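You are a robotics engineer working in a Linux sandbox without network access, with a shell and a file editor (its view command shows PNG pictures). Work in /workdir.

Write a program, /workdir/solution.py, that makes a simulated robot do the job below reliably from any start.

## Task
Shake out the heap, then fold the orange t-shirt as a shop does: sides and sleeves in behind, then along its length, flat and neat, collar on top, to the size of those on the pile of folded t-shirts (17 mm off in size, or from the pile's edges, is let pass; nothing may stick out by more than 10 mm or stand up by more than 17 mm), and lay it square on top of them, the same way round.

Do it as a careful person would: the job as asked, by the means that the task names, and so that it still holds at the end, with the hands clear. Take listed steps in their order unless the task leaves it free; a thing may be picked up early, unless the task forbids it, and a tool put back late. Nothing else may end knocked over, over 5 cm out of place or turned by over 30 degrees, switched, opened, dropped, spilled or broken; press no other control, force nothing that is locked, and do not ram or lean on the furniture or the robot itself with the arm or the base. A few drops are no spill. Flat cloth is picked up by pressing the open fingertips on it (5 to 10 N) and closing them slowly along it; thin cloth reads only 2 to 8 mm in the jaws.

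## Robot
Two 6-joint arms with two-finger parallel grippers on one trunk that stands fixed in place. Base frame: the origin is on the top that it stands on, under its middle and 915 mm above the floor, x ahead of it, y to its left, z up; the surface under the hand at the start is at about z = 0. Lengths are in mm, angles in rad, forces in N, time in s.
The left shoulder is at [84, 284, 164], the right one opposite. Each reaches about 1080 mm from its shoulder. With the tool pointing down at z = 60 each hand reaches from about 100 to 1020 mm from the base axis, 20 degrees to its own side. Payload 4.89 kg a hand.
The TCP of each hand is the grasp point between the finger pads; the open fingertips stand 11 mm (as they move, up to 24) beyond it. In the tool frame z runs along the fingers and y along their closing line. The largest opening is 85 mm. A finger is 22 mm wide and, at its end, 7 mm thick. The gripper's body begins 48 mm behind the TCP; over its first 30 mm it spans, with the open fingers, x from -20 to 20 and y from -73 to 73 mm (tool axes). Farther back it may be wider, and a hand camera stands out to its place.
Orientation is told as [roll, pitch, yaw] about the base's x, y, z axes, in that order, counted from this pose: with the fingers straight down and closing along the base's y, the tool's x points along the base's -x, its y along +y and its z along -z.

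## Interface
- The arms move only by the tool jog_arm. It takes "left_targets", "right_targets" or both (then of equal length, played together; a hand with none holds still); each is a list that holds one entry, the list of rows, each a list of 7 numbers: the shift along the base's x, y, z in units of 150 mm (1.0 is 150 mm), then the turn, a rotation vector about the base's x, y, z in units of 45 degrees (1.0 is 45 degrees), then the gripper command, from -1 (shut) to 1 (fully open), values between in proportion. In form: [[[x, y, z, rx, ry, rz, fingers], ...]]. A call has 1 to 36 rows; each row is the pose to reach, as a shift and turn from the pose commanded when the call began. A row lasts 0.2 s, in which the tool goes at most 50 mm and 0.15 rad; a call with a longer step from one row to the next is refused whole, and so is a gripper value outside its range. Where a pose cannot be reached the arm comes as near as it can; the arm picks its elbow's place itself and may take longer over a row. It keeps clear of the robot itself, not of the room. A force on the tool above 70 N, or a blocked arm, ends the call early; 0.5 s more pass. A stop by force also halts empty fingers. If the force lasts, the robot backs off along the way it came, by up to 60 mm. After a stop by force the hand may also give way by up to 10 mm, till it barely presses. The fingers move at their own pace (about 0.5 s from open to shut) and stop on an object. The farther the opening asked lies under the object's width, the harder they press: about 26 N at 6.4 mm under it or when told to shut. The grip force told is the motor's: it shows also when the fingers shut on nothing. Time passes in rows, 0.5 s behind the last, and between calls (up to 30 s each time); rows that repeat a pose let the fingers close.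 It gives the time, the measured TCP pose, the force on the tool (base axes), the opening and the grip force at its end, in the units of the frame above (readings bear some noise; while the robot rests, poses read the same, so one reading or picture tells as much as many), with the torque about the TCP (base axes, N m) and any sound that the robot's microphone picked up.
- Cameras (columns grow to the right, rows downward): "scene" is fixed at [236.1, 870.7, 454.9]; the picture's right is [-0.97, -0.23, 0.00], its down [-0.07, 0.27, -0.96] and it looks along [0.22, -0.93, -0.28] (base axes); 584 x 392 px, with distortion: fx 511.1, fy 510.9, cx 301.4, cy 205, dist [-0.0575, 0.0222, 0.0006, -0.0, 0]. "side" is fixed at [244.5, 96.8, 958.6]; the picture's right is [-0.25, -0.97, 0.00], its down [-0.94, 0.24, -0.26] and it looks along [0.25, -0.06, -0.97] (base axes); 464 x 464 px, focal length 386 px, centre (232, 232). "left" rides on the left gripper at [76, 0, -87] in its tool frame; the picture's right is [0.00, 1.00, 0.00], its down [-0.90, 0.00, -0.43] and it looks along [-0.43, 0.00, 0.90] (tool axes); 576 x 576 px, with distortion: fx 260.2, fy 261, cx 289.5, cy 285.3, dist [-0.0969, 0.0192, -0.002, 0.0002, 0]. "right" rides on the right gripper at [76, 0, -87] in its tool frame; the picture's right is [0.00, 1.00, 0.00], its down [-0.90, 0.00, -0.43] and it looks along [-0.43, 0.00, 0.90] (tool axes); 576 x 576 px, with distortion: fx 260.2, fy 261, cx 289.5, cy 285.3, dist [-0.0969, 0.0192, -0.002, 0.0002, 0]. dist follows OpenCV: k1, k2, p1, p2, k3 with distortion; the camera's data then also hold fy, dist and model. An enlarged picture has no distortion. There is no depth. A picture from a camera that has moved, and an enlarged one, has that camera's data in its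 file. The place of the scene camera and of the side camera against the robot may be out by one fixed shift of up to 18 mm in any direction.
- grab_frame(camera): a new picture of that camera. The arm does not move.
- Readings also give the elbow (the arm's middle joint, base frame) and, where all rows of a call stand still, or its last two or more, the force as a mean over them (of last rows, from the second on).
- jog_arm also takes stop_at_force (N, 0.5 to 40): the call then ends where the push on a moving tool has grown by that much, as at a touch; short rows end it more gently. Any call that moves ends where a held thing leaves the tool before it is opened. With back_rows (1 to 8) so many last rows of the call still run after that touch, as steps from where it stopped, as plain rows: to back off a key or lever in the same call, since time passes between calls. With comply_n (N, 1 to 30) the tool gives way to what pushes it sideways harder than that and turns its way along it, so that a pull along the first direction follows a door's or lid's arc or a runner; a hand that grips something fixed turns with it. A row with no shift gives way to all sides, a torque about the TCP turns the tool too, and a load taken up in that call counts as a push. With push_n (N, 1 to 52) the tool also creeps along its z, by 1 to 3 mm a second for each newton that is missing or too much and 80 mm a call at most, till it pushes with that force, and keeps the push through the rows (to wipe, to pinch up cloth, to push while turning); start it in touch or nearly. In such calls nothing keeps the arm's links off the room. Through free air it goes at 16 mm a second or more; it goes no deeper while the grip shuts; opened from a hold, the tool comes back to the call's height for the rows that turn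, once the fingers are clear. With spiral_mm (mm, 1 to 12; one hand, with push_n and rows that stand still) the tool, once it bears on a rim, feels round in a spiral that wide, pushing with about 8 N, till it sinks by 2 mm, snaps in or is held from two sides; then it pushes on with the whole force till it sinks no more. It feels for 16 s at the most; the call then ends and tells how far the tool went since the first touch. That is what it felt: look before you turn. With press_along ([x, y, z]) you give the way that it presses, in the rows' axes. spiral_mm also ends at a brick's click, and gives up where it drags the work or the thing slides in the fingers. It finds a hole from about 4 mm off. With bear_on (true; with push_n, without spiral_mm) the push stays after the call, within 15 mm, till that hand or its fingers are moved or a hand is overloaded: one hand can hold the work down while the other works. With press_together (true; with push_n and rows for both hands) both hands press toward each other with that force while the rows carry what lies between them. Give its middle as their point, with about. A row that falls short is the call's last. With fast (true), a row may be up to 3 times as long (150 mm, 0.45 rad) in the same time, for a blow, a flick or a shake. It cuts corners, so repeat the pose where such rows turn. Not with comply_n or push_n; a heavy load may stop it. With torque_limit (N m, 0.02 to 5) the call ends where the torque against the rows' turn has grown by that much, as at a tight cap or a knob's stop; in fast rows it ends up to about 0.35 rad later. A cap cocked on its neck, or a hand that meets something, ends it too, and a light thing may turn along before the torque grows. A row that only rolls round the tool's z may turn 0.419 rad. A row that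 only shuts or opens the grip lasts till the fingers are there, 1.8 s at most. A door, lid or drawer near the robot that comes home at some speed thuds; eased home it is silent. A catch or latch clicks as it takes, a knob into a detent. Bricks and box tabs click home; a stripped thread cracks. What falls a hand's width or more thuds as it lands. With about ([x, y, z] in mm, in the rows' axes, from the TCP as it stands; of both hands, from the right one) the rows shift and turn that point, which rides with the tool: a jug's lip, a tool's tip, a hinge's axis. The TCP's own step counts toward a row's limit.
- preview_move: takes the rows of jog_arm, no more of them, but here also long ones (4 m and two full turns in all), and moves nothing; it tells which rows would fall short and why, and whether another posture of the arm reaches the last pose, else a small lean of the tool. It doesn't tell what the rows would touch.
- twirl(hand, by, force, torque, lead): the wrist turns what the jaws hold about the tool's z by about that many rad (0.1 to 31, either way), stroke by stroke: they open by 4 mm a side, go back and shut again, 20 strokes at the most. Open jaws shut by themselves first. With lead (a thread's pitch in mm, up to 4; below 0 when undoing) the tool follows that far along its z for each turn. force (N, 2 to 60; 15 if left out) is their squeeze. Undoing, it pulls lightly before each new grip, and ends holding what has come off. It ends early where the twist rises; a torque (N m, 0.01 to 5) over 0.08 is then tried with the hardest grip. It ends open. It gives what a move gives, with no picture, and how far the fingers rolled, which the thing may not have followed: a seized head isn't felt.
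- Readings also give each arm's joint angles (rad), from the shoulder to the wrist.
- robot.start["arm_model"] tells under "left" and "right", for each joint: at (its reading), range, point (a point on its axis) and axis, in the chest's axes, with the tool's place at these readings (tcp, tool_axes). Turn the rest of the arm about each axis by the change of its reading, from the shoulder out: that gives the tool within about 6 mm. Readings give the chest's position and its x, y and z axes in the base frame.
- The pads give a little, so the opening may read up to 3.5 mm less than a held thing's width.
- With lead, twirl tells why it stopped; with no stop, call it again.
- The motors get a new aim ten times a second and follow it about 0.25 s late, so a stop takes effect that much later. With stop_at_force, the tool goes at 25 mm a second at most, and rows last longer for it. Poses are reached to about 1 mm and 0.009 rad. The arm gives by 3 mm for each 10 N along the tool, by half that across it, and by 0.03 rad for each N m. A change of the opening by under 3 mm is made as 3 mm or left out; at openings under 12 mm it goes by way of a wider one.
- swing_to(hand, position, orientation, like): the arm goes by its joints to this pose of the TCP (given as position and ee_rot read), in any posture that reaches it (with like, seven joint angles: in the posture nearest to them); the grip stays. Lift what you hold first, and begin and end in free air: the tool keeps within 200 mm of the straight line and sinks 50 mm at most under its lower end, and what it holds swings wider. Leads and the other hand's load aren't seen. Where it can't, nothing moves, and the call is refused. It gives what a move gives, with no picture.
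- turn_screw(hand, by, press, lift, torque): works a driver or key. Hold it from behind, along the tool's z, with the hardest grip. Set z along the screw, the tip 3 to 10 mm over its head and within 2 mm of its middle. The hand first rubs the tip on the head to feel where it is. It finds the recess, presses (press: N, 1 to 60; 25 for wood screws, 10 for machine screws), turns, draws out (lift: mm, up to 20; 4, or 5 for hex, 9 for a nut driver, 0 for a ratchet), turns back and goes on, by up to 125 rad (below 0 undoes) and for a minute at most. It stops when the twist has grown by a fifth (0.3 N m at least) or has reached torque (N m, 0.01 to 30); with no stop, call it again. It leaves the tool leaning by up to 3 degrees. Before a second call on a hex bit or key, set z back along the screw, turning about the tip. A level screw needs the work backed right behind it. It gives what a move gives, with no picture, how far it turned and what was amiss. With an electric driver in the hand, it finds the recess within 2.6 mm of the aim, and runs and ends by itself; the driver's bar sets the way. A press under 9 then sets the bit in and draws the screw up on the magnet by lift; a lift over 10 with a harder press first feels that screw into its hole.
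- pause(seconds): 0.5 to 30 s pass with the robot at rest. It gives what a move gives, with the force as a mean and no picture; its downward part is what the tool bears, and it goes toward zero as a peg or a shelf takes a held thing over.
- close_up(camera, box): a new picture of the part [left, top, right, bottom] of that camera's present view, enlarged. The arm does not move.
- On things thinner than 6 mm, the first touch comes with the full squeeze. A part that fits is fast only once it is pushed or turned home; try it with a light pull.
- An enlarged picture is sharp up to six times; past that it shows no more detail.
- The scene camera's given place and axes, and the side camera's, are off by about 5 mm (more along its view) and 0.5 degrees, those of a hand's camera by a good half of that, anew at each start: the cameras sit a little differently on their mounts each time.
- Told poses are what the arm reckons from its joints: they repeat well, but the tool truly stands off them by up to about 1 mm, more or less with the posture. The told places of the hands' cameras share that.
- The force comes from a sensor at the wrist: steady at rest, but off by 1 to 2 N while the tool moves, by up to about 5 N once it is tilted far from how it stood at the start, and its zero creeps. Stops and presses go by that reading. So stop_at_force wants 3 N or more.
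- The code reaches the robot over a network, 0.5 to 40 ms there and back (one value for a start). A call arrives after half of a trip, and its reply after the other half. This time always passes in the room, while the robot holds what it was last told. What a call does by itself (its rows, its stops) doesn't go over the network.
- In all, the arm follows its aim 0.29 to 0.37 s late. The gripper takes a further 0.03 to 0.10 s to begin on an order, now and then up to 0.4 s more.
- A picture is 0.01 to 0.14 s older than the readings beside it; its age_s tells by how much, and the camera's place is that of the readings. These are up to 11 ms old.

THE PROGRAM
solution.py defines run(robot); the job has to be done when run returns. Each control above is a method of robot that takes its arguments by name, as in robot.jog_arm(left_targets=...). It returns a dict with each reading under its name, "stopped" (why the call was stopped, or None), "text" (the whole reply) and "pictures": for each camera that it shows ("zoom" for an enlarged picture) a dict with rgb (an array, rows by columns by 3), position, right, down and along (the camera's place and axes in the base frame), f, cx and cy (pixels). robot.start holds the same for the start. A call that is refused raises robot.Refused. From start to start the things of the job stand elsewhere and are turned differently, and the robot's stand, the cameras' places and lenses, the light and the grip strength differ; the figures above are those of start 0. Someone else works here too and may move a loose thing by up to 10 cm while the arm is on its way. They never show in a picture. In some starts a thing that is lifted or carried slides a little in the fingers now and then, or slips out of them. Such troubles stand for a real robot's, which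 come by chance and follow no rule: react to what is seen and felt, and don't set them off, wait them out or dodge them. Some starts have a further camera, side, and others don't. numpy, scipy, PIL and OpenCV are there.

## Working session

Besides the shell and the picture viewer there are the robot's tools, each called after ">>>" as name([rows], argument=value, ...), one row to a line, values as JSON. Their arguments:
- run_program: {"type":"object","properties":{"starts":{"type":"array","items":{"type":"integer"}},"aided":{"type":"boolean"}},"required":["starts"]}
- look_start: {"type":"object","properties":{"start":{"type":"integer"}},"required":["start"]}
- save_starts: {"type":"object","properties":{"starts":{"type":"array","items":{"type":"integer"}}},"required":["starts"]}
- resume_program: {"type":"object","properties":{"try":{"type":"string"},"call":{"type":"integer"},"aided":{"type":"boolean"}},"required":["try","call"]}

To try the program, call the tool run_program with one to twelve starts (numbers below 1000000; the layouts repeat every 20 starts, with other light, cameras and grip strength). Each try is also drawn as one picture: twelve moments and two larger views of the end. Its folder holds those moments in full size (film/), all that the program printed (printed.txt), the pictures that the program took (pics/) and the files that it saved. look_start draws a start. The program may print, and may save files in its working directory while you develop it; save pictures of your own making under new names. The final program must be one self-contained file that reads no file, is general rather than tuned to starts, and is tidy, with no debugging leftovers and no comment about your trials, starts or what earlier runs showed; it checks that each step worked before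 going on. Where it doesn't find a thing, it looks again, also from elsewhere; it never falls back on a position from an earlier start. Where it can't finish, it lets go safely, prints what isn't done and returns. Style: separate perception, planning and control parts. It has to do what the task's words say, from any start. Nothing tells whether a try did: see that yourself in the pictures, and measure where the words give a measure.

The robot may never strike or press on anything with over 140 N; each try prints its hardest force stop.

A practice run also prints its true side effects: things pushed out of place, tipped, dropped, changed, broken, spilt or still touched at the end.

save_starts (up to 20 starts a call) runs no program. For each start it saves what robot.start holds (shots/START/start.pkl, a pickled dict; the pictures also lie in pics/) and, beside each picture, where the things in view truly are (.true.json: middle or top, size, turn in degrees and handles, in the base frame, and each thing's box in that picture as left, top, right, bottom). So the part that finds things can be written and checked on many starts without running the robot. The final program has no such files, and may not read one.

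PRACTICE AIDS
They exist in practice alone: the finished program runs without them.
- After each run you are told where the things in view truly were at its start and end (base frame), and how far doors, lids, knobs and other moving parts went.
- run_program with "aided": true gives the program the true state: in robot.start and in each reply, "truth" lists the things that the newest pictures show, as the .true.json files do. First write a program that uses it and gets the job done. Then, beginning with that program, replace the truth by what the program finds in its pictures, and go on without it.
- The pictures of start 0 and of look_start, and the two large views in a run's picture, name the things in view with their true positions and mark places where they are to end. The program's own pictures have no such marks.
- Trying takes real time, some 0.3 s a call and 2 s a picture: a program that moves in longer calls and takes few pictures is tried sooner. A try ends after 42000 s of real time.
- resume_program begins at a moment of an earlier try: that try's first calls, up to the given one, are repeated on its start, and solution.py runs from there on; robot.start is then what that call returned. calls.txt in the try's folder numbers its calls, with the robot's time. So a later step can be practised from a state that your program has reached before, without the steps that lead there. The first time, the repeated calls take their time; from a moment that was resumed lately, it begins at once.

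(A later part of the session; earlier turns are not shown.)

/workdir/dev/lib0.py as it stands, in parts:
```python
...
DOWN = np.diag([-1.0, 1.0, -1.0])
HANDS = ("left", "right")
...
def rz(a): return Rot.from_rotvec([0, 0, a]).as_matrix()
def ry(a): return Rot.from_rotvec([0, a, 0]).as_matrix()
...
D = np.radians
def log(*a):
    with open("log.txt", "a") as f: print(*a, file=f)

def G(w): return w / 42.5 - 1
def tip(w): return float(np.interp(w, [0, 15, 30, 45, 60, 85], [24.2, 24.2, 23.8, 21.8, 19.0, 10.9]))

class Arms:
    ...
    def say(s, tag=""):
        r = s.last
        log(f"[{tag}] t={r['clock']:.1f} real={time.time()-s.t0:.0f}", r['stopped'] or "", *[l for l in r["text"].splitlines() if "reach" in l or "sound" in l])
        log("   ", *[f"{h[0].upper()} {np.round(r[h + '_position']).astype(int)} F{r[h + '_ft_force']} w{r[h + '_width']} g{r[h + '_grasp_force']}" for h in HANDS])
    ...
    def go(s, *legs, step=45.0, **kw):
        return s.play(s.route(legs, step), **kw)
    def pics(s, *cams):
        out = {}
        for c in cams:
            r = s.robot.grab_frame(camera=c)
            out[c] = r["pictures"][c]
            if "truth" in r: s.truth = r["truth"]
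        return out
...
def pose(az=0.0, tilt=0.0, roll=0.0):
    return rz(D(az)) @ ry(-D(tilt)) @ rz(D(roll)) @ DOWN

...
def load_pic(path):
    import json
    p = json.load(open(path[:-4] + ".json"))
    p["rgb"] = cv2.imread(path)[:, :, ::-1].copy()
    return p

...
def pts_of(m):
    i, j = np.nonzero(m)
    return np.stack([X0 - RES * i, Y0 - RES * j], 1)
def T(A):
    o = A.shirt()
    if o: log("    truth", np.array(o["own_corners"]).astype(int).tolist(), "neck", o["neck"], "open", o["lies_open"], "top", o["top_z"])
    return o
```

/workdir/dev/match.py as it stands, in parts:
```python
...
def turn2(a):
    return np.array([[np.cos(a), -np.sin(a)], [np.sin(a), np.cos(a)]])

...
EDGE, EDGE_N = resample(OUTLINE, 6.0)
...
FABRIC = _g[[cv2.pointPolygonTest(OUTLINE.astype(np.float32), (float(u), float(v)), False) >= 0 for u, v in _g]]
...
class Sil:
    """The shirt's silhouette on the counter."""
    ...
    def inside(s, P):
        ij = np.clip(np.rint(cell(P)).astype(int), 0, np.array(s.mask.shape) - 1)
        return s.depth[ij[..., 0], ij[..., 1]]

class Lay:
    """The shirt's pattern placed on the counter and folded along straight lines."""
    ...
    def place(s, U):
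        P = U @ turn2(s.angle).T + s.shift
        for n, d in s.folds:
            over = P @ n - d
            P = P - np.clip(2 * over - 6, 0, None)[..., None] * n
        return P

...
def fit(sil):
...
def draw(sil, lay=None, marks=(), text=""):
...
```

View /tmp/m.png

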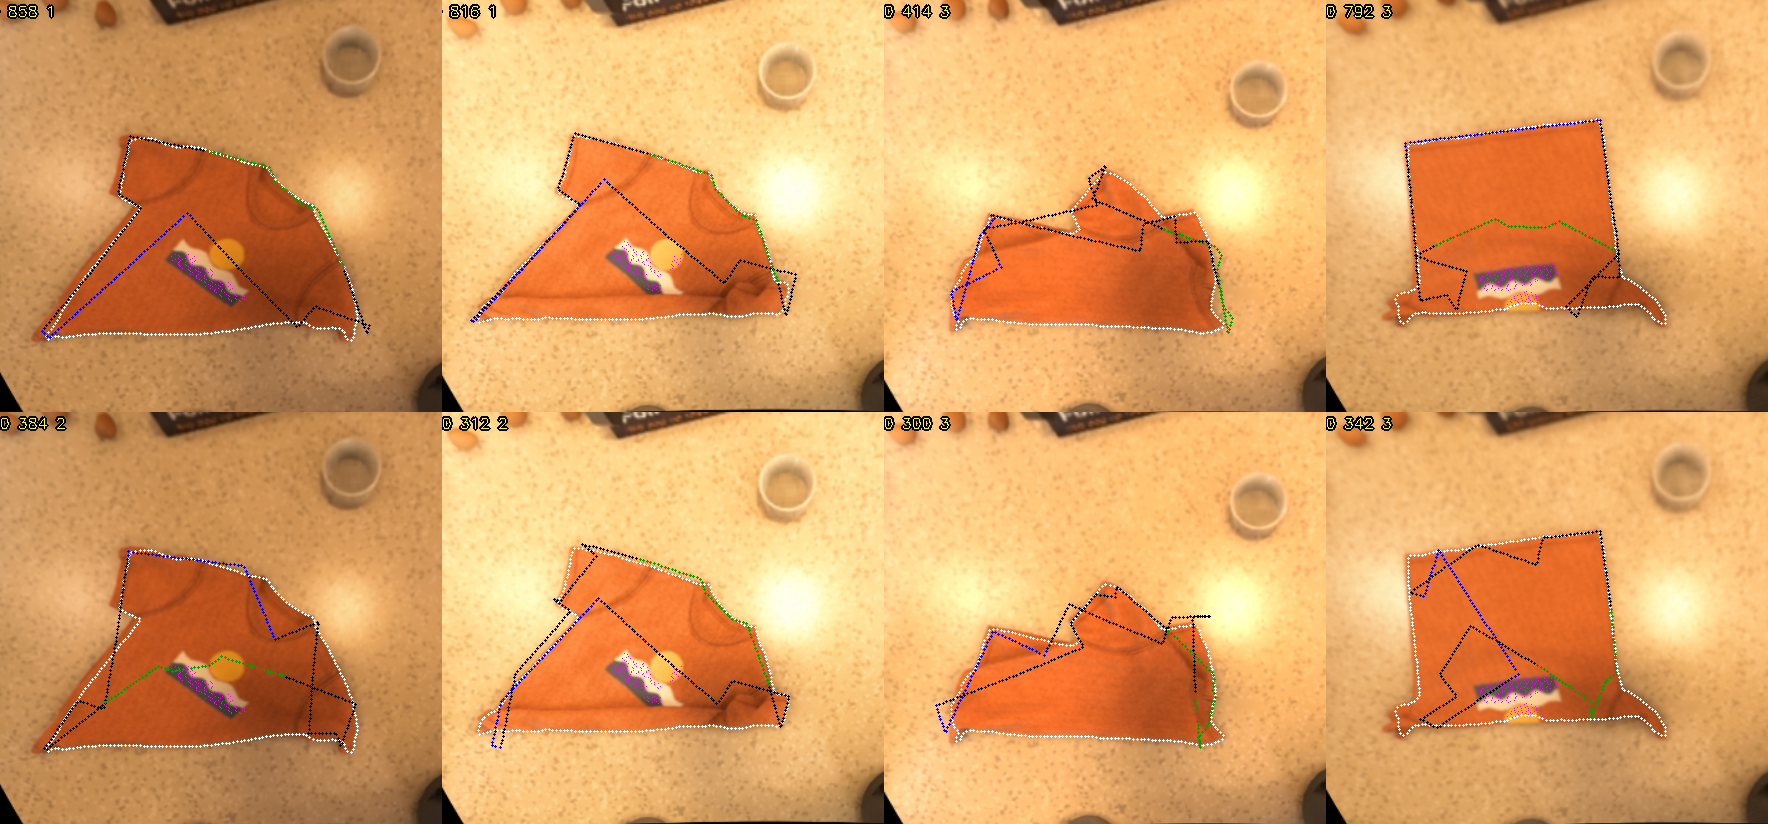

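```bash
cd /workdir
cat > dev/e4.py <<'E'
SG = {"left": 1, "right": -1}
OTHER = {"left": "right", "right": "left"}
START = int(os.getcwd().split("start")[-1].split("_")[0])
MIDY = 80.0
BASE = {"left": np.array([60.0, 420.0]), "right": np.array([60.0, -420.0])}
N = [0]
def unit(v): return np.asarray(v, float) / np.linalg.norm(v)
def snap(sil, lay=None, marks=(), text=""):
    N[0] += 1
    cv2.imwrite(f"v{N[0]:02d}.png", draw(sil, lay, marks, f"s{START} v{N[0]} {text}"))
def look_pose(h, y=190): return ([390, MIDY + SG[h] * y, 470], DOWN, 1.0)
def grasp_R(h, c, near=None):
    a = np.degrees(np.arctan2(c[1], c[0])) - 90
    n = -SG[h] * 35 if near is None else near
    return pose((a - n + 90) % 180 - 90 + n)
def look(A, up=70):
    A.go({h: (A.p[h] + [0, 0, up if A.p[h][2] < 120 else 0],) for h in HANDS}, {**{h: look_pose(h) for h in HANDS}, "turn": 0.42}, step=130, fast=True)
    p = A.pics(*HANDS); T(A)
    return Sil(list(p.values()))
def pinch(A, grips, also={}, press=2.0, floor=0.0):
    # grips: hand -> (anchor, direction, R, w0, share); the TCP is at anchor + direction * w * share
    def at(g, w, dz): return [*(g[0] + g[1] * max(w, 4) * g[4]), floor + tip(w) + dz]
    A.go({**{h: (at(g, g[3], 60), g[2], G(g[3])) for h, g in grips.items()}, **also, "turn": 0.42}, step=130, fast=True)
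    legs = [{**{h: (at(g, g[3], 14),) for h, g in grips.items()}, "n": 1}, {**{h: (at(g, g[3], 2 - press),) for h, g in grips.items()}, "n": 2}]
    for f in (0.75, 0.5, 0.25, 0):
        legs.append({**{h: (at(g, g[3] * f, 2 * f - press), None, G(g[3] * f)) for h, g in grips.items()}, "n": 1})
    legs.append({**{h: (at(g, 0, 1 - press),) for h, g in grips.items()}, "n": 1})
    A.go(*legs)
    A.say("pinched")
def tilted(h, R, t):
    az = -SG[h] * D(55)
    return rz(az) @ ry(-D(t)) @ rz(-az) @ R
def hang_lay(A, h):
    s = SG[h]; R = pose(-s * 60)
    top = np.array([330, -s * 170, 620.])
    A.go({h: (A.p[h] + [0, 0, 150],), "step": 80}, {h: (top, tilted(h, R, 45)), "turn": 0.35, "step": 120},
         *[{h: (top + [0, 0, dz],), "n": 1} for dz in (60, -80, 60, -80, 60, -40)],
         {h: ([330, -s * 220, 540],), "n": 2}, {h: ([330, s * 300, 70], pose(0)), "turn": 0.3, "step": 80}, fast=True)
    A.say("laid")
def far_tip(sil, frm):
    P = pts_of(sil.mask)
    d = np.linalg.norm(P - frm, axis=1)
    t = P[np.argmax(d)]
    u = unit(P[np.linalg.norm(P - t, axis=1) < 45].mean(0) - t)
    return t + 24 * u, np.array([-u[1], u[0]]), d.max()
def sharpest(sil):
    P = pts_of(sil.mask); c = P.mean(0)
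    tree = cKDTree(P)
    score = [np.linalg.norm(e - c) - 0.5 * len(tree.query_ball_point(e, 35)) for e in sil.edge]
    t = sil.edge[int(np.argmax(score))]
    u = unit(P[np.linalg.norm(P - t, axis=1) < 40].mean(0) - t)
    return t + 22 * u, np.array([-u[1], u[0]])
def lay_both(A, span, hang, direction, Rs, inset=20):
    z = hang + 24 + 50
    def row(x, z): return {h: ([x, MIDY + SG[h] * span / 2, z], Rs[h]) for h in HANDS}
    A.go({h: (A.p[h] + [0, 0, 120],) for h in HANDS}, {**row(370, z), "turn": 0.3}, *[{**row(370, z + dz), "n": 1} for dz in (30, -40, 30, -40, 0, 0)], step=90, fast=True)
    A.say("both up"); A.pics(*HANDS); T(A)
    x0 = 375 - direction * (hang / 2 + 15)
    x1 = 375 + direction * (hang / 2 + 5 - inset)
    A.go({**row(x0, hang + 24 + 15), "step": 70}, {**row(x1 - direction * 25, 45), "step": 75}, {**row(x1, 32), "n": 1}, fast=True)
    A.say("both laid")
def rough(A, sil):
    p, c = sharpest(sil)
    h = "right" if p[1] < 150 else "left"
    snap(sil, None, [p], "rough")
    pinch(A, {h: (p, c, grasp_R(h, c), 45, 0)}, also={OTHER[h]: look_pose(OTHER[h], 260)})
    for k in range(4):
        hang_lay(A, h)
        o = OTHER[h]
        sil = Sil([A.pics(o)[o]]); T(A)
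        p, c, L = far_tip(sil, A.p[h][:2])
        snap(sil, None, [p], f"len {L:.0f}"); log("    len", L)
        if L > 420 or (k and L > 380) or k == 3:
            break
        A.go({h: (None, None, 1.0), "n": 1}, {h: (A.p[h] + [0, 0, 100],), "n": 1}, fast=True)
        pinch(A, {o: (p, c, grasp_R(o, c), 45, 0)}, also={h: look_pose(h, 260)})
        h = o
    pinch(A, {o: (p, c, grasp_R(o, c), 45, 0)})
    span = np.linalg.norm((A.p["left"] - A.p["right"])[:2])
    lay_both(A, span + 20, 340, -1, {h: DOWN for h in HANDS})
    A.go({**{h: (None, None, G(50)) for h in HANDS}, "n": 1})
def sites(V):
    e = unit([87, -42])
    if V == 1:
        return {"S": ((88, -35), e), "H": ((106, -420), (1, 0))}
    return {"S": ((95, -72), (0.435, 0.9)), "H": ((140, -388), (0, -1))}
def site_ok(sil, lay, u, rim):
    P = lay.place(FABRIC)
    p = lay.place(np.array(u, float))
    near = np.linalg.norm(P - p, axis=1) < 22
    other = near & (np.linalg.norm(FABRIC - u, axis=1) > 45)
    E = EDGE[np.linalg.norm(EDGE - u, axis=1) < rim]
    return other.sum() < 12 and np.mean(abs(sil.inside(lay.place(E)))) < 9 and sil.inside(p) > 5
def relay(A, sil, lay, prefer, V):
    S = sites(V); w0 = 45
    def site(k, s):
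        a, c = np.array(S[k][0], float) * [s, 1], np.array(S[k][1], float) * [s, 1]
        return a, c, a + c * w0 / 2
    ok = {(k, s): site_ok(sil, lay, site(k, s)[2], 45) for k in "SH" for s in (1, -1)}
    log("    ok", ok)
    pairs = [[(k, 1), (k, -1)] for k in prefer] + [[("S", s), ("H", s)] for s in (1, -1)]
    pair = next((p for p in pairs if all(ok[q] for q in p)), None)
    if pair is None:
        return None
    W = []
    for k, s in pair:
        a, c, m = site(k, s)
        W.append((lay.place(m), unit(lay.place(m + 5 * c) - lay.place(m - 5 * c)), m, a))
    W.sort(key=lambda w: -w[0][1])
    line = unit(W[0][0] - W[1][0])
    spin = np.pi / 2 - np.arctan2(line[1], line[0])
    grips = {h: (w[0] - w[1] * w0 / 2, w[1], grasp_R(h, w[1], -SG[h] * 35 - np.degrees(spin) / 2), w0, 0.5) for h, w in zip(HANDS, W)}
    mid = (W[0][2] + W[1][2]) / 2
    inward = unit(np.array([0, -230]) - mid)
    b = turn2(spin) @ (lay.place(W[0][2] + 8 * inward) - W[0][0])
    face_up = len(sil.print) > 60
    direction = np.sign(b[0]) * (1 if face_up else -1)
    snap(sil, lay, [w[0] for w in W], f"m{lay.matched} c{lay.cost:.0f} {pair} up{face_up} d{direction} V{V}")
    pinch(A, grips)
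    A.pics(*HANDS)
    Rs = {h: rz(spin) @ grips[h][2] for h in HANDS}
    span = np.linalg.norm(W[0][3] - W[1][3]) + 4
    same = pair[0][0] == pair[1][0]
    lay_both(A, span + 4, {"S": 400, "H": 425}[pair[0][0]] if same else 370, direction, Rs)
    A.pics(*HANDS)
    p0 = {h: A.p[h].copy() for h in HANDS}
    out = {h: turn2(spin) @ grips[h][1] for h in HANDS}
    flip = face_up and V == 2
    if flip:
        out = {h: np.array([direction, 0.0]) for h in HANDS}
    dz = 6 if flip else 0.5
    legs = [{**{h: ([*p0[h][:2], tip(0) + dz],) for h in HANDS}, "n": 1}]
    for w in (15, 30, 45):
        legs.append({**{h: ([*(p0[h][:2] + out[h] * w / 2), tip(w) + dz], None, G(w)) for h in HANDS}, "n": 1})
    if flip:
        legs.append({**{h: ([*(p0[h][:2] + out[h] * 60), tip(45) + dz],) for h in HANDS}, "n": 2})
    A.go(*legs); A.say("spread")
    return pair[0][0]
def side_fold(A, sil, lay, s, w0, tilt):
    R2 = turn2(lay.angle)
    out, upv = R2 @ [s, 0], R2 @ [0, 1]
    pts = []
    for v, umax in ((-418, 175), (-128, 275)):
        us = np.arange(100, umax, 2.0)
        ins = np.min([sil.inside(lay.place(np.stack([s * us, np.full_like(us, v + dv)], 1))) for dv in (-8, 0, 8)], 0) > 0
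        edge = us[np.nonzero(ins)[0].max()]
        pts.append((edge - 8 - w0, v))
    log("    side", s, pts)
    W = [lay.place(np.array([s * u, v])) for u, v in pts]
    far = int(W[1][0] > W[0][0])
    hf = "left" if out[1] > 0 else "right"
    hands = {hf: far, OTHER[hf]: 1 - far}
    snap(sil, lay, W, f"side {s} w{w0} t{tilt}")
    grips = {h: (W[i], out, grasp_R(h, out, 0), w0, 0.5) for h, i in hands.items()}
    pinch(A, grips); A.pics(*HANDS)
    m = 94.5 + 4
    legs = []
    for a in np.radians(np.arange(20, 181, 20)):
        leg = {"n": 1}
        for h, i in hands.items():
            r = pts[i][0] - m
            u = m + r * np.cos(a)
            z = 24.2 + 0.75 * r * np.sin(a) + 10 * np.sin(a) + 8 * a / np.pi
            leg[h] = ([*lay.place(np.array([s * u, pts[i][1]])), z],)
        legs.append(leg)
    A.go(*legs); A.say("over"); A.pics(*HANDS)
    p0 = {h: A.p[h].copy() for h in HANDS}
    legs = [{**{h: ([*(p0[h][:2] - out * w / 2), tip(w) + 7], None, G(w)) for h in HANDS}, "n": 1} for w in (20, 40)]
    if tilt:
        legs.append({**{h: ([*(p0[h][:2] - out * (20 + w0 + 10)), tip(40) + 7],) for h in HANDS}, "n": 3})
    A.go(*legs); A.say("swept")
def length_fold(A, sil, lay, w0):
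    upv = turn2(lay.angle) @ [0, 1]
    W = {}
    for s in (1, -1):
        vs = np.arange(-80, 20, 2.0)
        ins = np.min([sil.inside(lay.place(np.stack([np.full_like(vs, s * u), vs], 1))) for u in (62, 72, 80)], 0) > 0
        W[s] = np.array([s * 72.0, vs[np.nonzero(ins)[0].max()] - 6 - w0])
    log("    length", W)
    hands = dict(zip(HANDS, sorted(W, key=lambda s: -lay.place(W[s])[1])))
    snap(sil, lay, [lay.place(w) for w in W.values()], "length")
    pinch(A, {h: (lay.place(W[s]), upv, grasp_R(h, upv, -90 * SG[h]), w0, 0.5) for h, s in hands.items()}, floor=2); A.pics(*HANDS)
    m = -229 - 6
    legs = []
    for f in np.linspace(0, 1, 15)[1:]:
        leg = {"n": 1}
        for h, s in hands.items():
            r = W[s][1] - m
            v = m + r * (1 - 2 * f)
            z = 24.2 + 0.72 * r * np.sin(np.pi * f) ** 0.9 + 12 * f
            leg[h] = ([*lay.place(np.array([W[s][0], v])), z],)
        legs.append(leg)
    A.go(*legs[:10]); A.pics("left", "side", "scene"); A.go(*legs[10:]); A.say("over"); A.pics(*HANDS)
    p0 = {h: A.p[h].copy() for h in HANDS}
    legs = [{**{h: ([*(p0[h][:2] - upv * w / 2), tip(w) + 10], None, G(w)) for h in HANDS}, "n": 1} for w in (20, 40)]
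    legs.append({**{h: ([*(p0[h][:2] - upv * (20 + w0 + 15)), tip(40) + 9],) for h in HANDS}, "n": 3})
    A.go(*legs); A.say("swept")
def carry(A, sil, upv, kind, pile):
    side = np.array([-upv[1], upv[0]])
    P = pts_of(sil.mask)
    a, b = np.percentile(P @ upv, [0.3, 99.7]), np.percentile(P @ side, [1, 99])
    log("    packet", np.diff(a), np.diff(b))
    c = upv * a.mean() + side * b.mean()
    pc, pa = np.array(pile["centre"][:2]), D(pile["yaw"] + 90)
    spin = (pa - np.arctan2(upv[1], upv[0]) + np.pi / 2) % (2 * np.pi) - np.pi / 2
    e, half, inset = {"collar": (upv, 114, 62), "left": (side, 94, 34), "right": (-side, 94, 34), "fold": (-upv, 114, 34)}[kind]
    h, w0 = "left", 50
    g = c + e * (half - inset)
    R = grasp_R(h, e, 10 - np.degrees(spin) / 2)
    snap(sil, None, [g], "carry " + kind)
    pinch(A, {h: (g - e * w0 / 2, e, R, w0, 0.5)}, floor=5, also={"right": ([330, -250, 300], pose(60, 60), 1.0)}); A.pics(h)
    hang = 2 * half - inset - w0 / 2
    A.go({h: ([*(g - e * hang * 0.5), 24 + hang * 0.6],)}, {h: ([*(g - e * hang * 0.8), 24 + hang + 70],)}, step=40)
    A.say("lifted"); A.pics("left", "right"); T(A)
    e2 = turn2(spin) @ e
    R2 = rz(spin) @ R
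    end = pc + e2 * (half - inset - w0 / 2 + 3)
    td = pc - e2 * (half - 5)
    Rt = R2
    if kind == "collar":
        Rt = Rot.from_rotvec(np.r_[-e2[1], e2[0], 0] * D(40)).as_matrix() @ R2
    A.go({h: ([340, 330, 24 + hang + 90], R2), "turn": 0.25}, {h: ([*td, 42 + 24 + hang + 25], Rt), "turn": 0.2}, {h: (None,), "n": 2}, step=60, fast=True)
    A.say("above pile"); A.pics("left", "side", "scene"); T(A)
    A.go({h: ([*(td + e2 * 10), 42 + 24 + hang - 5],)}, {h: ([*(end - e2 * 15), 42 + 24 + 25], R2)}, {h: ([*end, 42 + 24 + 6],), "n": 2}, step=30)
    A.say("on pile"); A.pics("left")
    A.go(*[{h: ([*(end + e2 * w / 2), 42 + tip(w) + 5], None, G(w)), "n": 1} for w in (15, 30, 50)]); A.say("spread")
    A.go({h: (A.p[h] + [0, 0, 80],)}, {h: ([370, 510, 330], DOWN, 1.0), "turn": 0.4}, step=100, fast=True)
    A.pics("left", "side"); T(A)
def run(robot):
    A = Arms(robot)
    k = [0, 2, 4, 7, 9, 15, 5, 10, 11, 16, 6, 13].index(START)
    V = 1 if k % 2 == (k // 4) % 2 else 2
    sil = look(A)
    things = A.truth["things"] if isinstance(A.truth, dict) else A.truth
    pile = next(o for o in things if "blue" in o["name"])
    prefer, n = "SH", 0
    for it in range(7):
        lay = fit(sil)[0] if sil.area > 45000 else None
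        done = None
        if lay is not None and lay.matched > 550:
            flat = Lay(lay.angle, lay.shift)
            dev = sil.inside(flat.place(EDGE))
            log("    fit", lay.matched, lay.cost, len(lay.folds), "dev", np.percentile(dev, [0, 3, 97, 100]).round(), "print", len(sil.print))
            if len(sil.print) < 60 and abs(np.sin(lay.angle)) > 0.9 and (np.percentile(dev, 3) > -13 or (n >= 4 and np.percentile(dev, 3) > -30)):
                break
            if n >= 4: 
                snap(sil, lay, [], "gave up"); return
            done = relay(A, sil, lay, prefer, V)
        if done is None:
            if it >= 4:
                snap(sil, lay, [], "gave up"); return
            if lay is not None: snap(sil, lay, [], f"m{lay.matched} c{lay.cost:.0f} no pair")
            rough(A, sil)
        else:
            n += 1
            prefer = "HS" if done == "S" else "SH"
        sil = look(A)
    else:
        return
    lay = flat
    w0 = (32, 40, 26)[k // 4]
    side_fold(A, sil, lay, 1, w0, k % 4 != 3)
    sil = look(A)
    side_fold(A, sil, lay, -1, w0, k % 4 != 3)
    sil = look(A)
    length_fold(A, sil, lay, 40)
    sil = look(A)
    carry(A, sil, -turn2(lay.angle) @ [0, 1], ("collar", "left", "right")[k % 3], pile)
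E
cat dev/lib0.py dev/match.py dev/e4.py > solution.py
cat > dev/mock.py <<'E'
# dry run without physics: fake robot that shows a drawn shirt, to catch exceptions and over-long rows
import sys,os,pickle,numpy as np,cv2,json
src=open('/workdir/solution.py').read()
os.makedirs('/tmp/mock_start0',exist_ok=True); os.chdir('/tmp/mock_start0'); os.system('rm -f /tmp/mock_start0/*')
ns={}; exec(compile(src,'solution.py','exec'),ns)
from scipy.spatial.transform import Rotation as Rot
st=pickle.load(open('/workdir/shots/0/start.pkl','rb')); truth=json.load(open('/workdir/shots/0/pics/000_side.true.json'))['things']
sys.path.insert(0,'/workdir/dev'); import lib0
import glob
P=sorted(glob.glob('/workdir/runs/004_start0/pics/*.png'))
seq=[{'left':lib0.load_pic('/workdir/runs/003_start2/pics/002_left.png'),'right':lib0.load_pic('/workdir/runs/003_start2/pics/003_right.png')},{'left':lib0.load_pic(P[16]),'right':lib0.load_pic(P[17])}]
def flat():
    im=np.zeros((700,1000,3),np.uint8); im[:]=(200,150,95)
    Q=ns['OUTLINE']@ns['turn2'](np.pi/2).T+[150,80]
    cv2.fillPoly(im,[np.stack([500-Q[:,1],700-Q[:,0]],1).astype(np.int32)],(200,90,35))
    p=dict(rgb=im,position=np.array([350,0,5000.]),right=np.array([0,-1,0.]),down=np.array([-1,0,0.]),along=np.array([0,0,-1.]),f=5000.,cx=500,cy=350)
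    return {'left':p,'right':p}
class R:
    class Refused(Exception): pass
    def __init__(s): s.start=st; s.r=dict(st); s.n=0
    def jog_arm(s,left_targets=None,right_targets=None,fast=False,**kw):
        s.n+=1; r=dict(s.r)
        for h,t in (('left',left_targets),('right',right_targets)):
            if t is None: continue
            a=np.vstack([np.zeros(7),t[0]]); assert len(a)<=37 and np.isfinite(a).all() and abs(a[:,6]).max()<=1
            assert np.linalg.norm(np.diff(a[:,:3],axis=0),axis=1).max()*150<=(150 if fast else 50),('long',s.n)
            q=Rot.from_rotvec(a[:,3:6]*np.pi/4); assert (q[1:]*q[:-1].inv()).magnitude().max()<=(0.45 if fast else 0.15),('turn',s.n)
            r[h+'_position']=list(np.array(r[h+'_position'])+a[-1,:3]*150); r[h+'_ee_rot']=list((q[-1]*Rot.from_euler('xyz',r[h+'_ee_rot'])).as_euler('xyz')); r[h+'_width']=max(4,(a[-1,6]+1)*42.5); n=len(a)-1
        r['clock']+=n*0.2+0.5; s.r=r; return r
    def grab_frame(s,camera):
        t=s.r['clock']; d=seq[0] if t<5 else seq[1] if t<T1 else flat()
        return dict(s.r,pictures={camera:d.get(camera,d['left'])},truth=truth)
T1=float(sys.argv[1]) if len(sys.argv)>1 else 45
r=R(); ns['run'](r); print('clock',r.r['clock'],'calls',r.n)
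E
python3 dev/mock.py && grep -v "truth" /tmp/mock_start0/log.txt | cut -c1-150 | paste - - | sed 's/F\[[^]]*\]//g' | cut -c1-170 | tail -40
```

```text
clock 87.29999999999998 calls 45
[pinched] t=4.7 real=0 	    L [390 340 470]  w85.0 g0.0 R [260  25  23]  w4 g0.0
[laid] t=9.8 real=0 	    L [390 340 470]  w85.0 g0.0 R [ 330 -300   70]  w4 g0.0
    len 576.2672990895804	[pinched] t=13.2 real=0 
    L [171 230  23]  w4 g0.0 R [ 330 -300   70]  w4 g0.0	[both up] t=16.3 real=0 
    L [370 367 414]  w4 g0.0 R [ 370 -207  414]  w4 g0.0	[both laid] t=19.0 real=0 
    L [220 367  32]  w4 g0.0 R [ 220 -207   32]  w4 g0.0	    fit 858 8940.0 1 dev [-129. -126.    4.    6.] print 745
    ok {('S', 1): np.True_, ('S', -1): np.True_, ('H', 1): np.False_, ('H', -1): np.False_}	[pinched] t=24.6 real=2 
    L [431 -53  23]  w4 g0.0 R [ 314 -190   23]  w4 g0.0	[both up] t=27.7 real=2 
    L [370 172 474]  w4 g0.0 R [370 -12 474]  w4 g0.0	[both laid] t=30.8 real=2 
    L [190 172  32]  w4 g0.0 R [190 -12  32]  w4 g0.0	[spread] t=32.1 real=2 
    L [180 192  22]  w45.0 g0.0 R [180 -32  22]  w45.0 g0.0	    fit 858 8940.0 1 dev [-129. -126.    4.    6.] print 745
    ok {('S', 1): np.True_, ('S', -1): np.True_, ('H', 1): np.False_, ('H', -1): np.False_}	[pinched] t=37.0 real=3 
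    L [431 -53  23]  w4 g0.0 R [ 314 -190   23]  w4 g0.0	[both up] t=40.1 real=3 
    L [370 172 474]  w4 g0.0 R [370 -12 474]  w4 g0.0	[both laid] t=43.2 real=3 
    L [190 172  32]  w4 g0.0 R [190 -12  32]  w4 g0.0	[spread] t=44.5 real=3 
    L [180 192  22]  w45.0 g0.0 R [180 -32  22]  w45.0 g0.0	    fit 1656 2556.0 0 dev [-2. -2.  2.  3.] print 0
    side 1 [(np.float64(116.0), -418), (np.float64(196.0), -128)]	[pinched] t=49.6 real=3 
    L [566 196  23]  w4 g0.0 R [276 276  23]  w4 g0.0	[over] t=51.9 real=3 
    L [566 159  32]  w4 g0.0 R [276  79  32]  w4 g0.0	[swept] t=53.4 real=3 
    L [566  97  29]  w40.0 g0.0 R [276  17  29]  w40.0 g0.0	    side -1 [(np.float64(116.0), -418), (np.float64(196.0), -128)]
[pinched] t=58.5 real=3 	    L [ 276 -120   23]  w4 g0.0 R [566 -40  23]  w4 g0.0
[over] t=60.8 real=3 	    L [276  77  32]  w4 g0.0 R [566  -3  32]  w4 g0.0
[swept] t=62.3 real=3 	    L [276 139  29]  w40.0 g0.0 R [566  59  29]  w40.0 g0.0
    length {1: array([ 72., -60.]), -1: array([-72., -60.])}	[pinched] t=67.2 real=3 
    L [206 150  25]  w4 g0.0 R [206   6  25]  w4 g0.0	[over] t=71.0 real=3 
    L [558 150  36]  w4 g0.0 R [558   6  36]  w4 g0.0	[swept] t=72.5 real=3 
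    L [633 150  31]  w40.0 g0.0 R [633   6  31]  w40.0 g0.0	    packet [425.99796189] [435.99919508]
[pinched] t=77.4 real=4 	    L [400  78  28]  w4 g0.0 R [ 330 -250  300]  w85.0 g0.0
[lifted] t=79.3 real=4 	    L [310  78 235]  w4 g0.0 R [ 330 -250  300]  w85.0 g0.0
[above pile] t=82.0 real=4 	    L [190 505 232]  w4 g0.0 R [ 330 -250  300]  w85.0 g0.0
[on pile] t=84.5 real=4 	    L [329 517  72]  w4 g0.0 R [ 330 -250  300]  w85.0 g0.0
[spread] t=85.6 real=4 	    L [354 519  68]  w50.0 g0.0 R [ 330 -250  300]  w85.0 g0.0
```

```bash
cd /workdir && ls && ls dev runs && cat dev/lib0.py
```

```text
dev
pics
runs
shots
solution.py
start0
dev:
e1.py
e2.py
e3.py
e4.py
lib0.py
match.py
mock.py
mont.py
orth.py

runs:
002_start0
003_start2
003_start8
004_start0
004_start2
004_start4
004_start7
import numpy as np, cv2, time, os, pickle
from scipy.spatial.transform import Rotation as Rot

DOWN = np.diag([-1.0, 1.0, -1.0])
HANDS = ("left", "right")

def rot_of(rpy):
    return Rot.from_euler("xyz", rpy).as_matrix() @ DOWN

def rpy_of(R):
    return Rot.from_matrix(R @ DOWN.T).as_euler("xyz")

def rz(a): return Rot.from_rotvec([0, 0, a]).as_matrix()
def ry(a): return Rot.from_rotvec([0, a, 0]).as_matrix()
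def rx(a): return Rot.from_rotvec([a, 0, 0]).as_matrix()
D = np.radians

def log(*a):
    with open("log.txt", "a") as f: print(*a, file=f)

def G(w): return w / 42.5 - 1
def tip(w): return float(np.interp(w, [0, 15, 30, 45, 60, 85], [24.2, 24.2, 23.8, 21.8, 19.0, 10.9]))

class Arms:
    def __init__(s, robot):
        s.robot = robot
        s.last = robot.start
        s.grip = {h: (1.0 if robot.start[h + "_width"] > 80 else (-1.0 if robot.start[h + "_grasp_force"] > 5 else robot.start[h + "_width"] / 42.5 - 1)) for h in HANDS}
        s.p, s.R = {}, {}
        s.sync()
        s.t0 = time.time()
    def sync(s, hands=HANDS):
        for h in hands:
            s.p[h] = np.array(s.last[h + "_position"], float)
            s.R[h] = rot_of(s.last[h + "_ee_rot"])
    def say(s, tag=""):
        r = s.last
        log(f"[{tag}] t={r['clock']:.1f} real={time.time()-s.t0:.0f}", r['stopped'] or "", *[l for l in r["text"].splitlines() if "reach" in l or "sound" in l])
        log("   ", *[f"{h[0].upper()} {np.round(r[h + '_position']).astype(int)} F{r[h + '_ft_force']} w{r[h + '_width']} g{r[h + '_grasp_force']}" for h in HANDS])
    def play(s, paths, **kw):
        n = len(next(iter(paths.values())))
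        for a in range(0, n, 36):
            args = {}
            for h, path in paths.items():
                rows = []
                for p, R, g in path[a:a + 36]:
                    rv = Rot.from_matrix(R @ s.R[h].T).as_rotvec()
                    rows.append([*((np.array(p) - s.p[h]) / 150).tolist(), *(rv / (np.pi / 4)).tolist(), float(g)])
                args[h + "_targets"] = [rows]
            s.last = s.robot.jog_arm(**args, **kw)
            for h, path in paths.items():
                p, R, g = path[a:a + 36][-1]
                s.p[h], s.R[h], s.grip[h] = np.array(p, float), R, g
            if s.last["stopped"] or "push_n" in kw:
                s.sync(paths.keys())
                if s.last["stopped"]:
                    break
        return s.last
    def lines(s, goals, step=45.0, turn=0.14, start=None, n=None):
        st = start or {h: (s.p[h], s.R[h], s.grip[h]) for h in goals}
        gg = {}
        m = 1
        for h, g in goals.items():
            p = np.array(g[0], float) if g[0] is not None else st[h][0]
            R = g[1] if len(g) > 1 and g[1] is not None else st[h][1]
            f = g[2] if len(g) > 2 and g[2] is not None else st[h][2]
            rv = Rot.from_matrix(R @ st[h][1].T).as_rotvec()
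            m = max(m, int(np.ceil(np.linalg.norm(p - st[h][0]) / step)), int(np.ceil(np.linalg.norm(rv) / turn)))
            gg[h] = (p, rv, f)
        n = n or m
        return {h: [(st[h][0] + (p - st[h][0]) * k / n, Rot.from_rotvec(rv * k / n).as_matrix() @ st[h][1], f) for k in range(1, n + 1)] for h, (p, rv, f) in gg.items()}
    def route(s, legs, step=45.0):
        hands = set().union(*[set(k for k in l if k in HANDS) for l in legs])
        cur = {h: (s.p[h], s.R[h], s.grip[h]) for h in hands}
        out = {h: [] for h in hands}
        for l in legs:
            seg = s.lines({h: l.get(h, (None,)) for h in hands}, step=l.get("step", step), turn=l.get("turn", 0.14), start=cur, n=l.get("n"))
            for h in hands:
                out[h] += seg[h]
                cur[h] = seg[h][-1]
        return out
    def go(s, *legs, step=45.0, **kw):
        return s.play(s.route(legs, step), **kw)
    def pics(s, *cams):
        out = {}
        for c in cams:
            r = s.robot.grab_frame(camera=c)
            out[c] = r["pictures"][c]
            if "truth" in r: s.truth = r["truth"]
        return out
    def shirt(s):
        t = s.truth
        t = t["things"] if isinstance(t, dict) else t
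        return next((o for o in t if o["name"] == "orange t-shirt"), None)

def pose(az=0.0, tilt=0.0, roll=0.0):
    return rz(D(az)) @ ry(-D(tilt)) @ rz(D(roll)) @ DOWN

def project(pic, P):
    d = np.asarray(P, float) - np.asarray(pic["position"], float)
    z = d @ np.asarray(pic["along"], float)
    zz = np.where(z > 1, z, 1.0)
    x, y = d @ np.asarray(pic["right"], float) / zz, d @ np.asarray(pic["down"], float) / zz
    bad = z <= 1
    if pic.get("dist") is not None:
        k1, k2, p1, p2, k3 = pic["dist"]
        r2 = x * x + y * y
        bad = bad | (r2 > 3.5)
        k = 1 + r2 * (k1 + r2 * (k2 + r2 * k3))
        x, y = x * k + 2 * p1 * x * y + p2 * (r2 + 2 * x * x), y * k + p1 * (r2 + 2 * y * y) + 2 * p2 * x * y
    u, v = pic["f"] * x + pic["cx"], pic.get("fy", pic["f"]) * y + pic["cy"]
    return np.stack([np.where(bad, -1e4, u), np.where(bad, -1e4, v)], -1)

def ortho(pic, z=3.0, x0=750, y0=500, nx=700, ny=1000, res=1.0):
    X, Y = np.meshgrid(x0 - res * np.arange(nx), y0 - res * np.arange(ny), indexing="ij")
    uv = project(pic, np.stack([X, Y, np.full_like(X, z)], -1)).astype(np.float32)
    return cv2.remap(np.ascontiguousarray(pic["rgb"]), uv[..., 0], uv[..., 1], cv2.INTER_LINEAR)

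def load_pic(path):
    import json
    p = json.load(open(path[:-4] + ".json"))
    p["rgb"] = cv2.imread(path)[:, :, ::-1].copy()
    return p

X0, Y0, RES = 700.0, 420.0, 2.0
def shirt_mask(pic, z=5.0):
    o = ortho(pic, z, X0, Y0, 330, 450, RES).astype(np.float32)
    m = (o[..., 1] < 0.58 * o[..., 0]) & (o[..., 0] > 25)
    m[:int((X0 - 645) / RES)] = False
    m = cv2.morphologyEx(m.astype(np.uint8), cv2.MORPH_OPEN, np.ones((2, 2), np.uint8))
    n, lab, st, _ = cv2.connectedComponentsWithStats(m)
    if n < 2: return m > 2
    return lab == 1 + np.argmax(st[1:, 4])
def pts_of(m):
    i, j = np.nonzero(m)
    return np.stack([X0 - RES * i, Y0 - RES * j], 1)
def T(A):
    o = A.shirt()
    if o: log("    truth", np.array(o["own_corners"]).astype(int).tolist(), "neck", o["neck"], "open", o["lies_open"], "top", o["top_z"])
    return o
```

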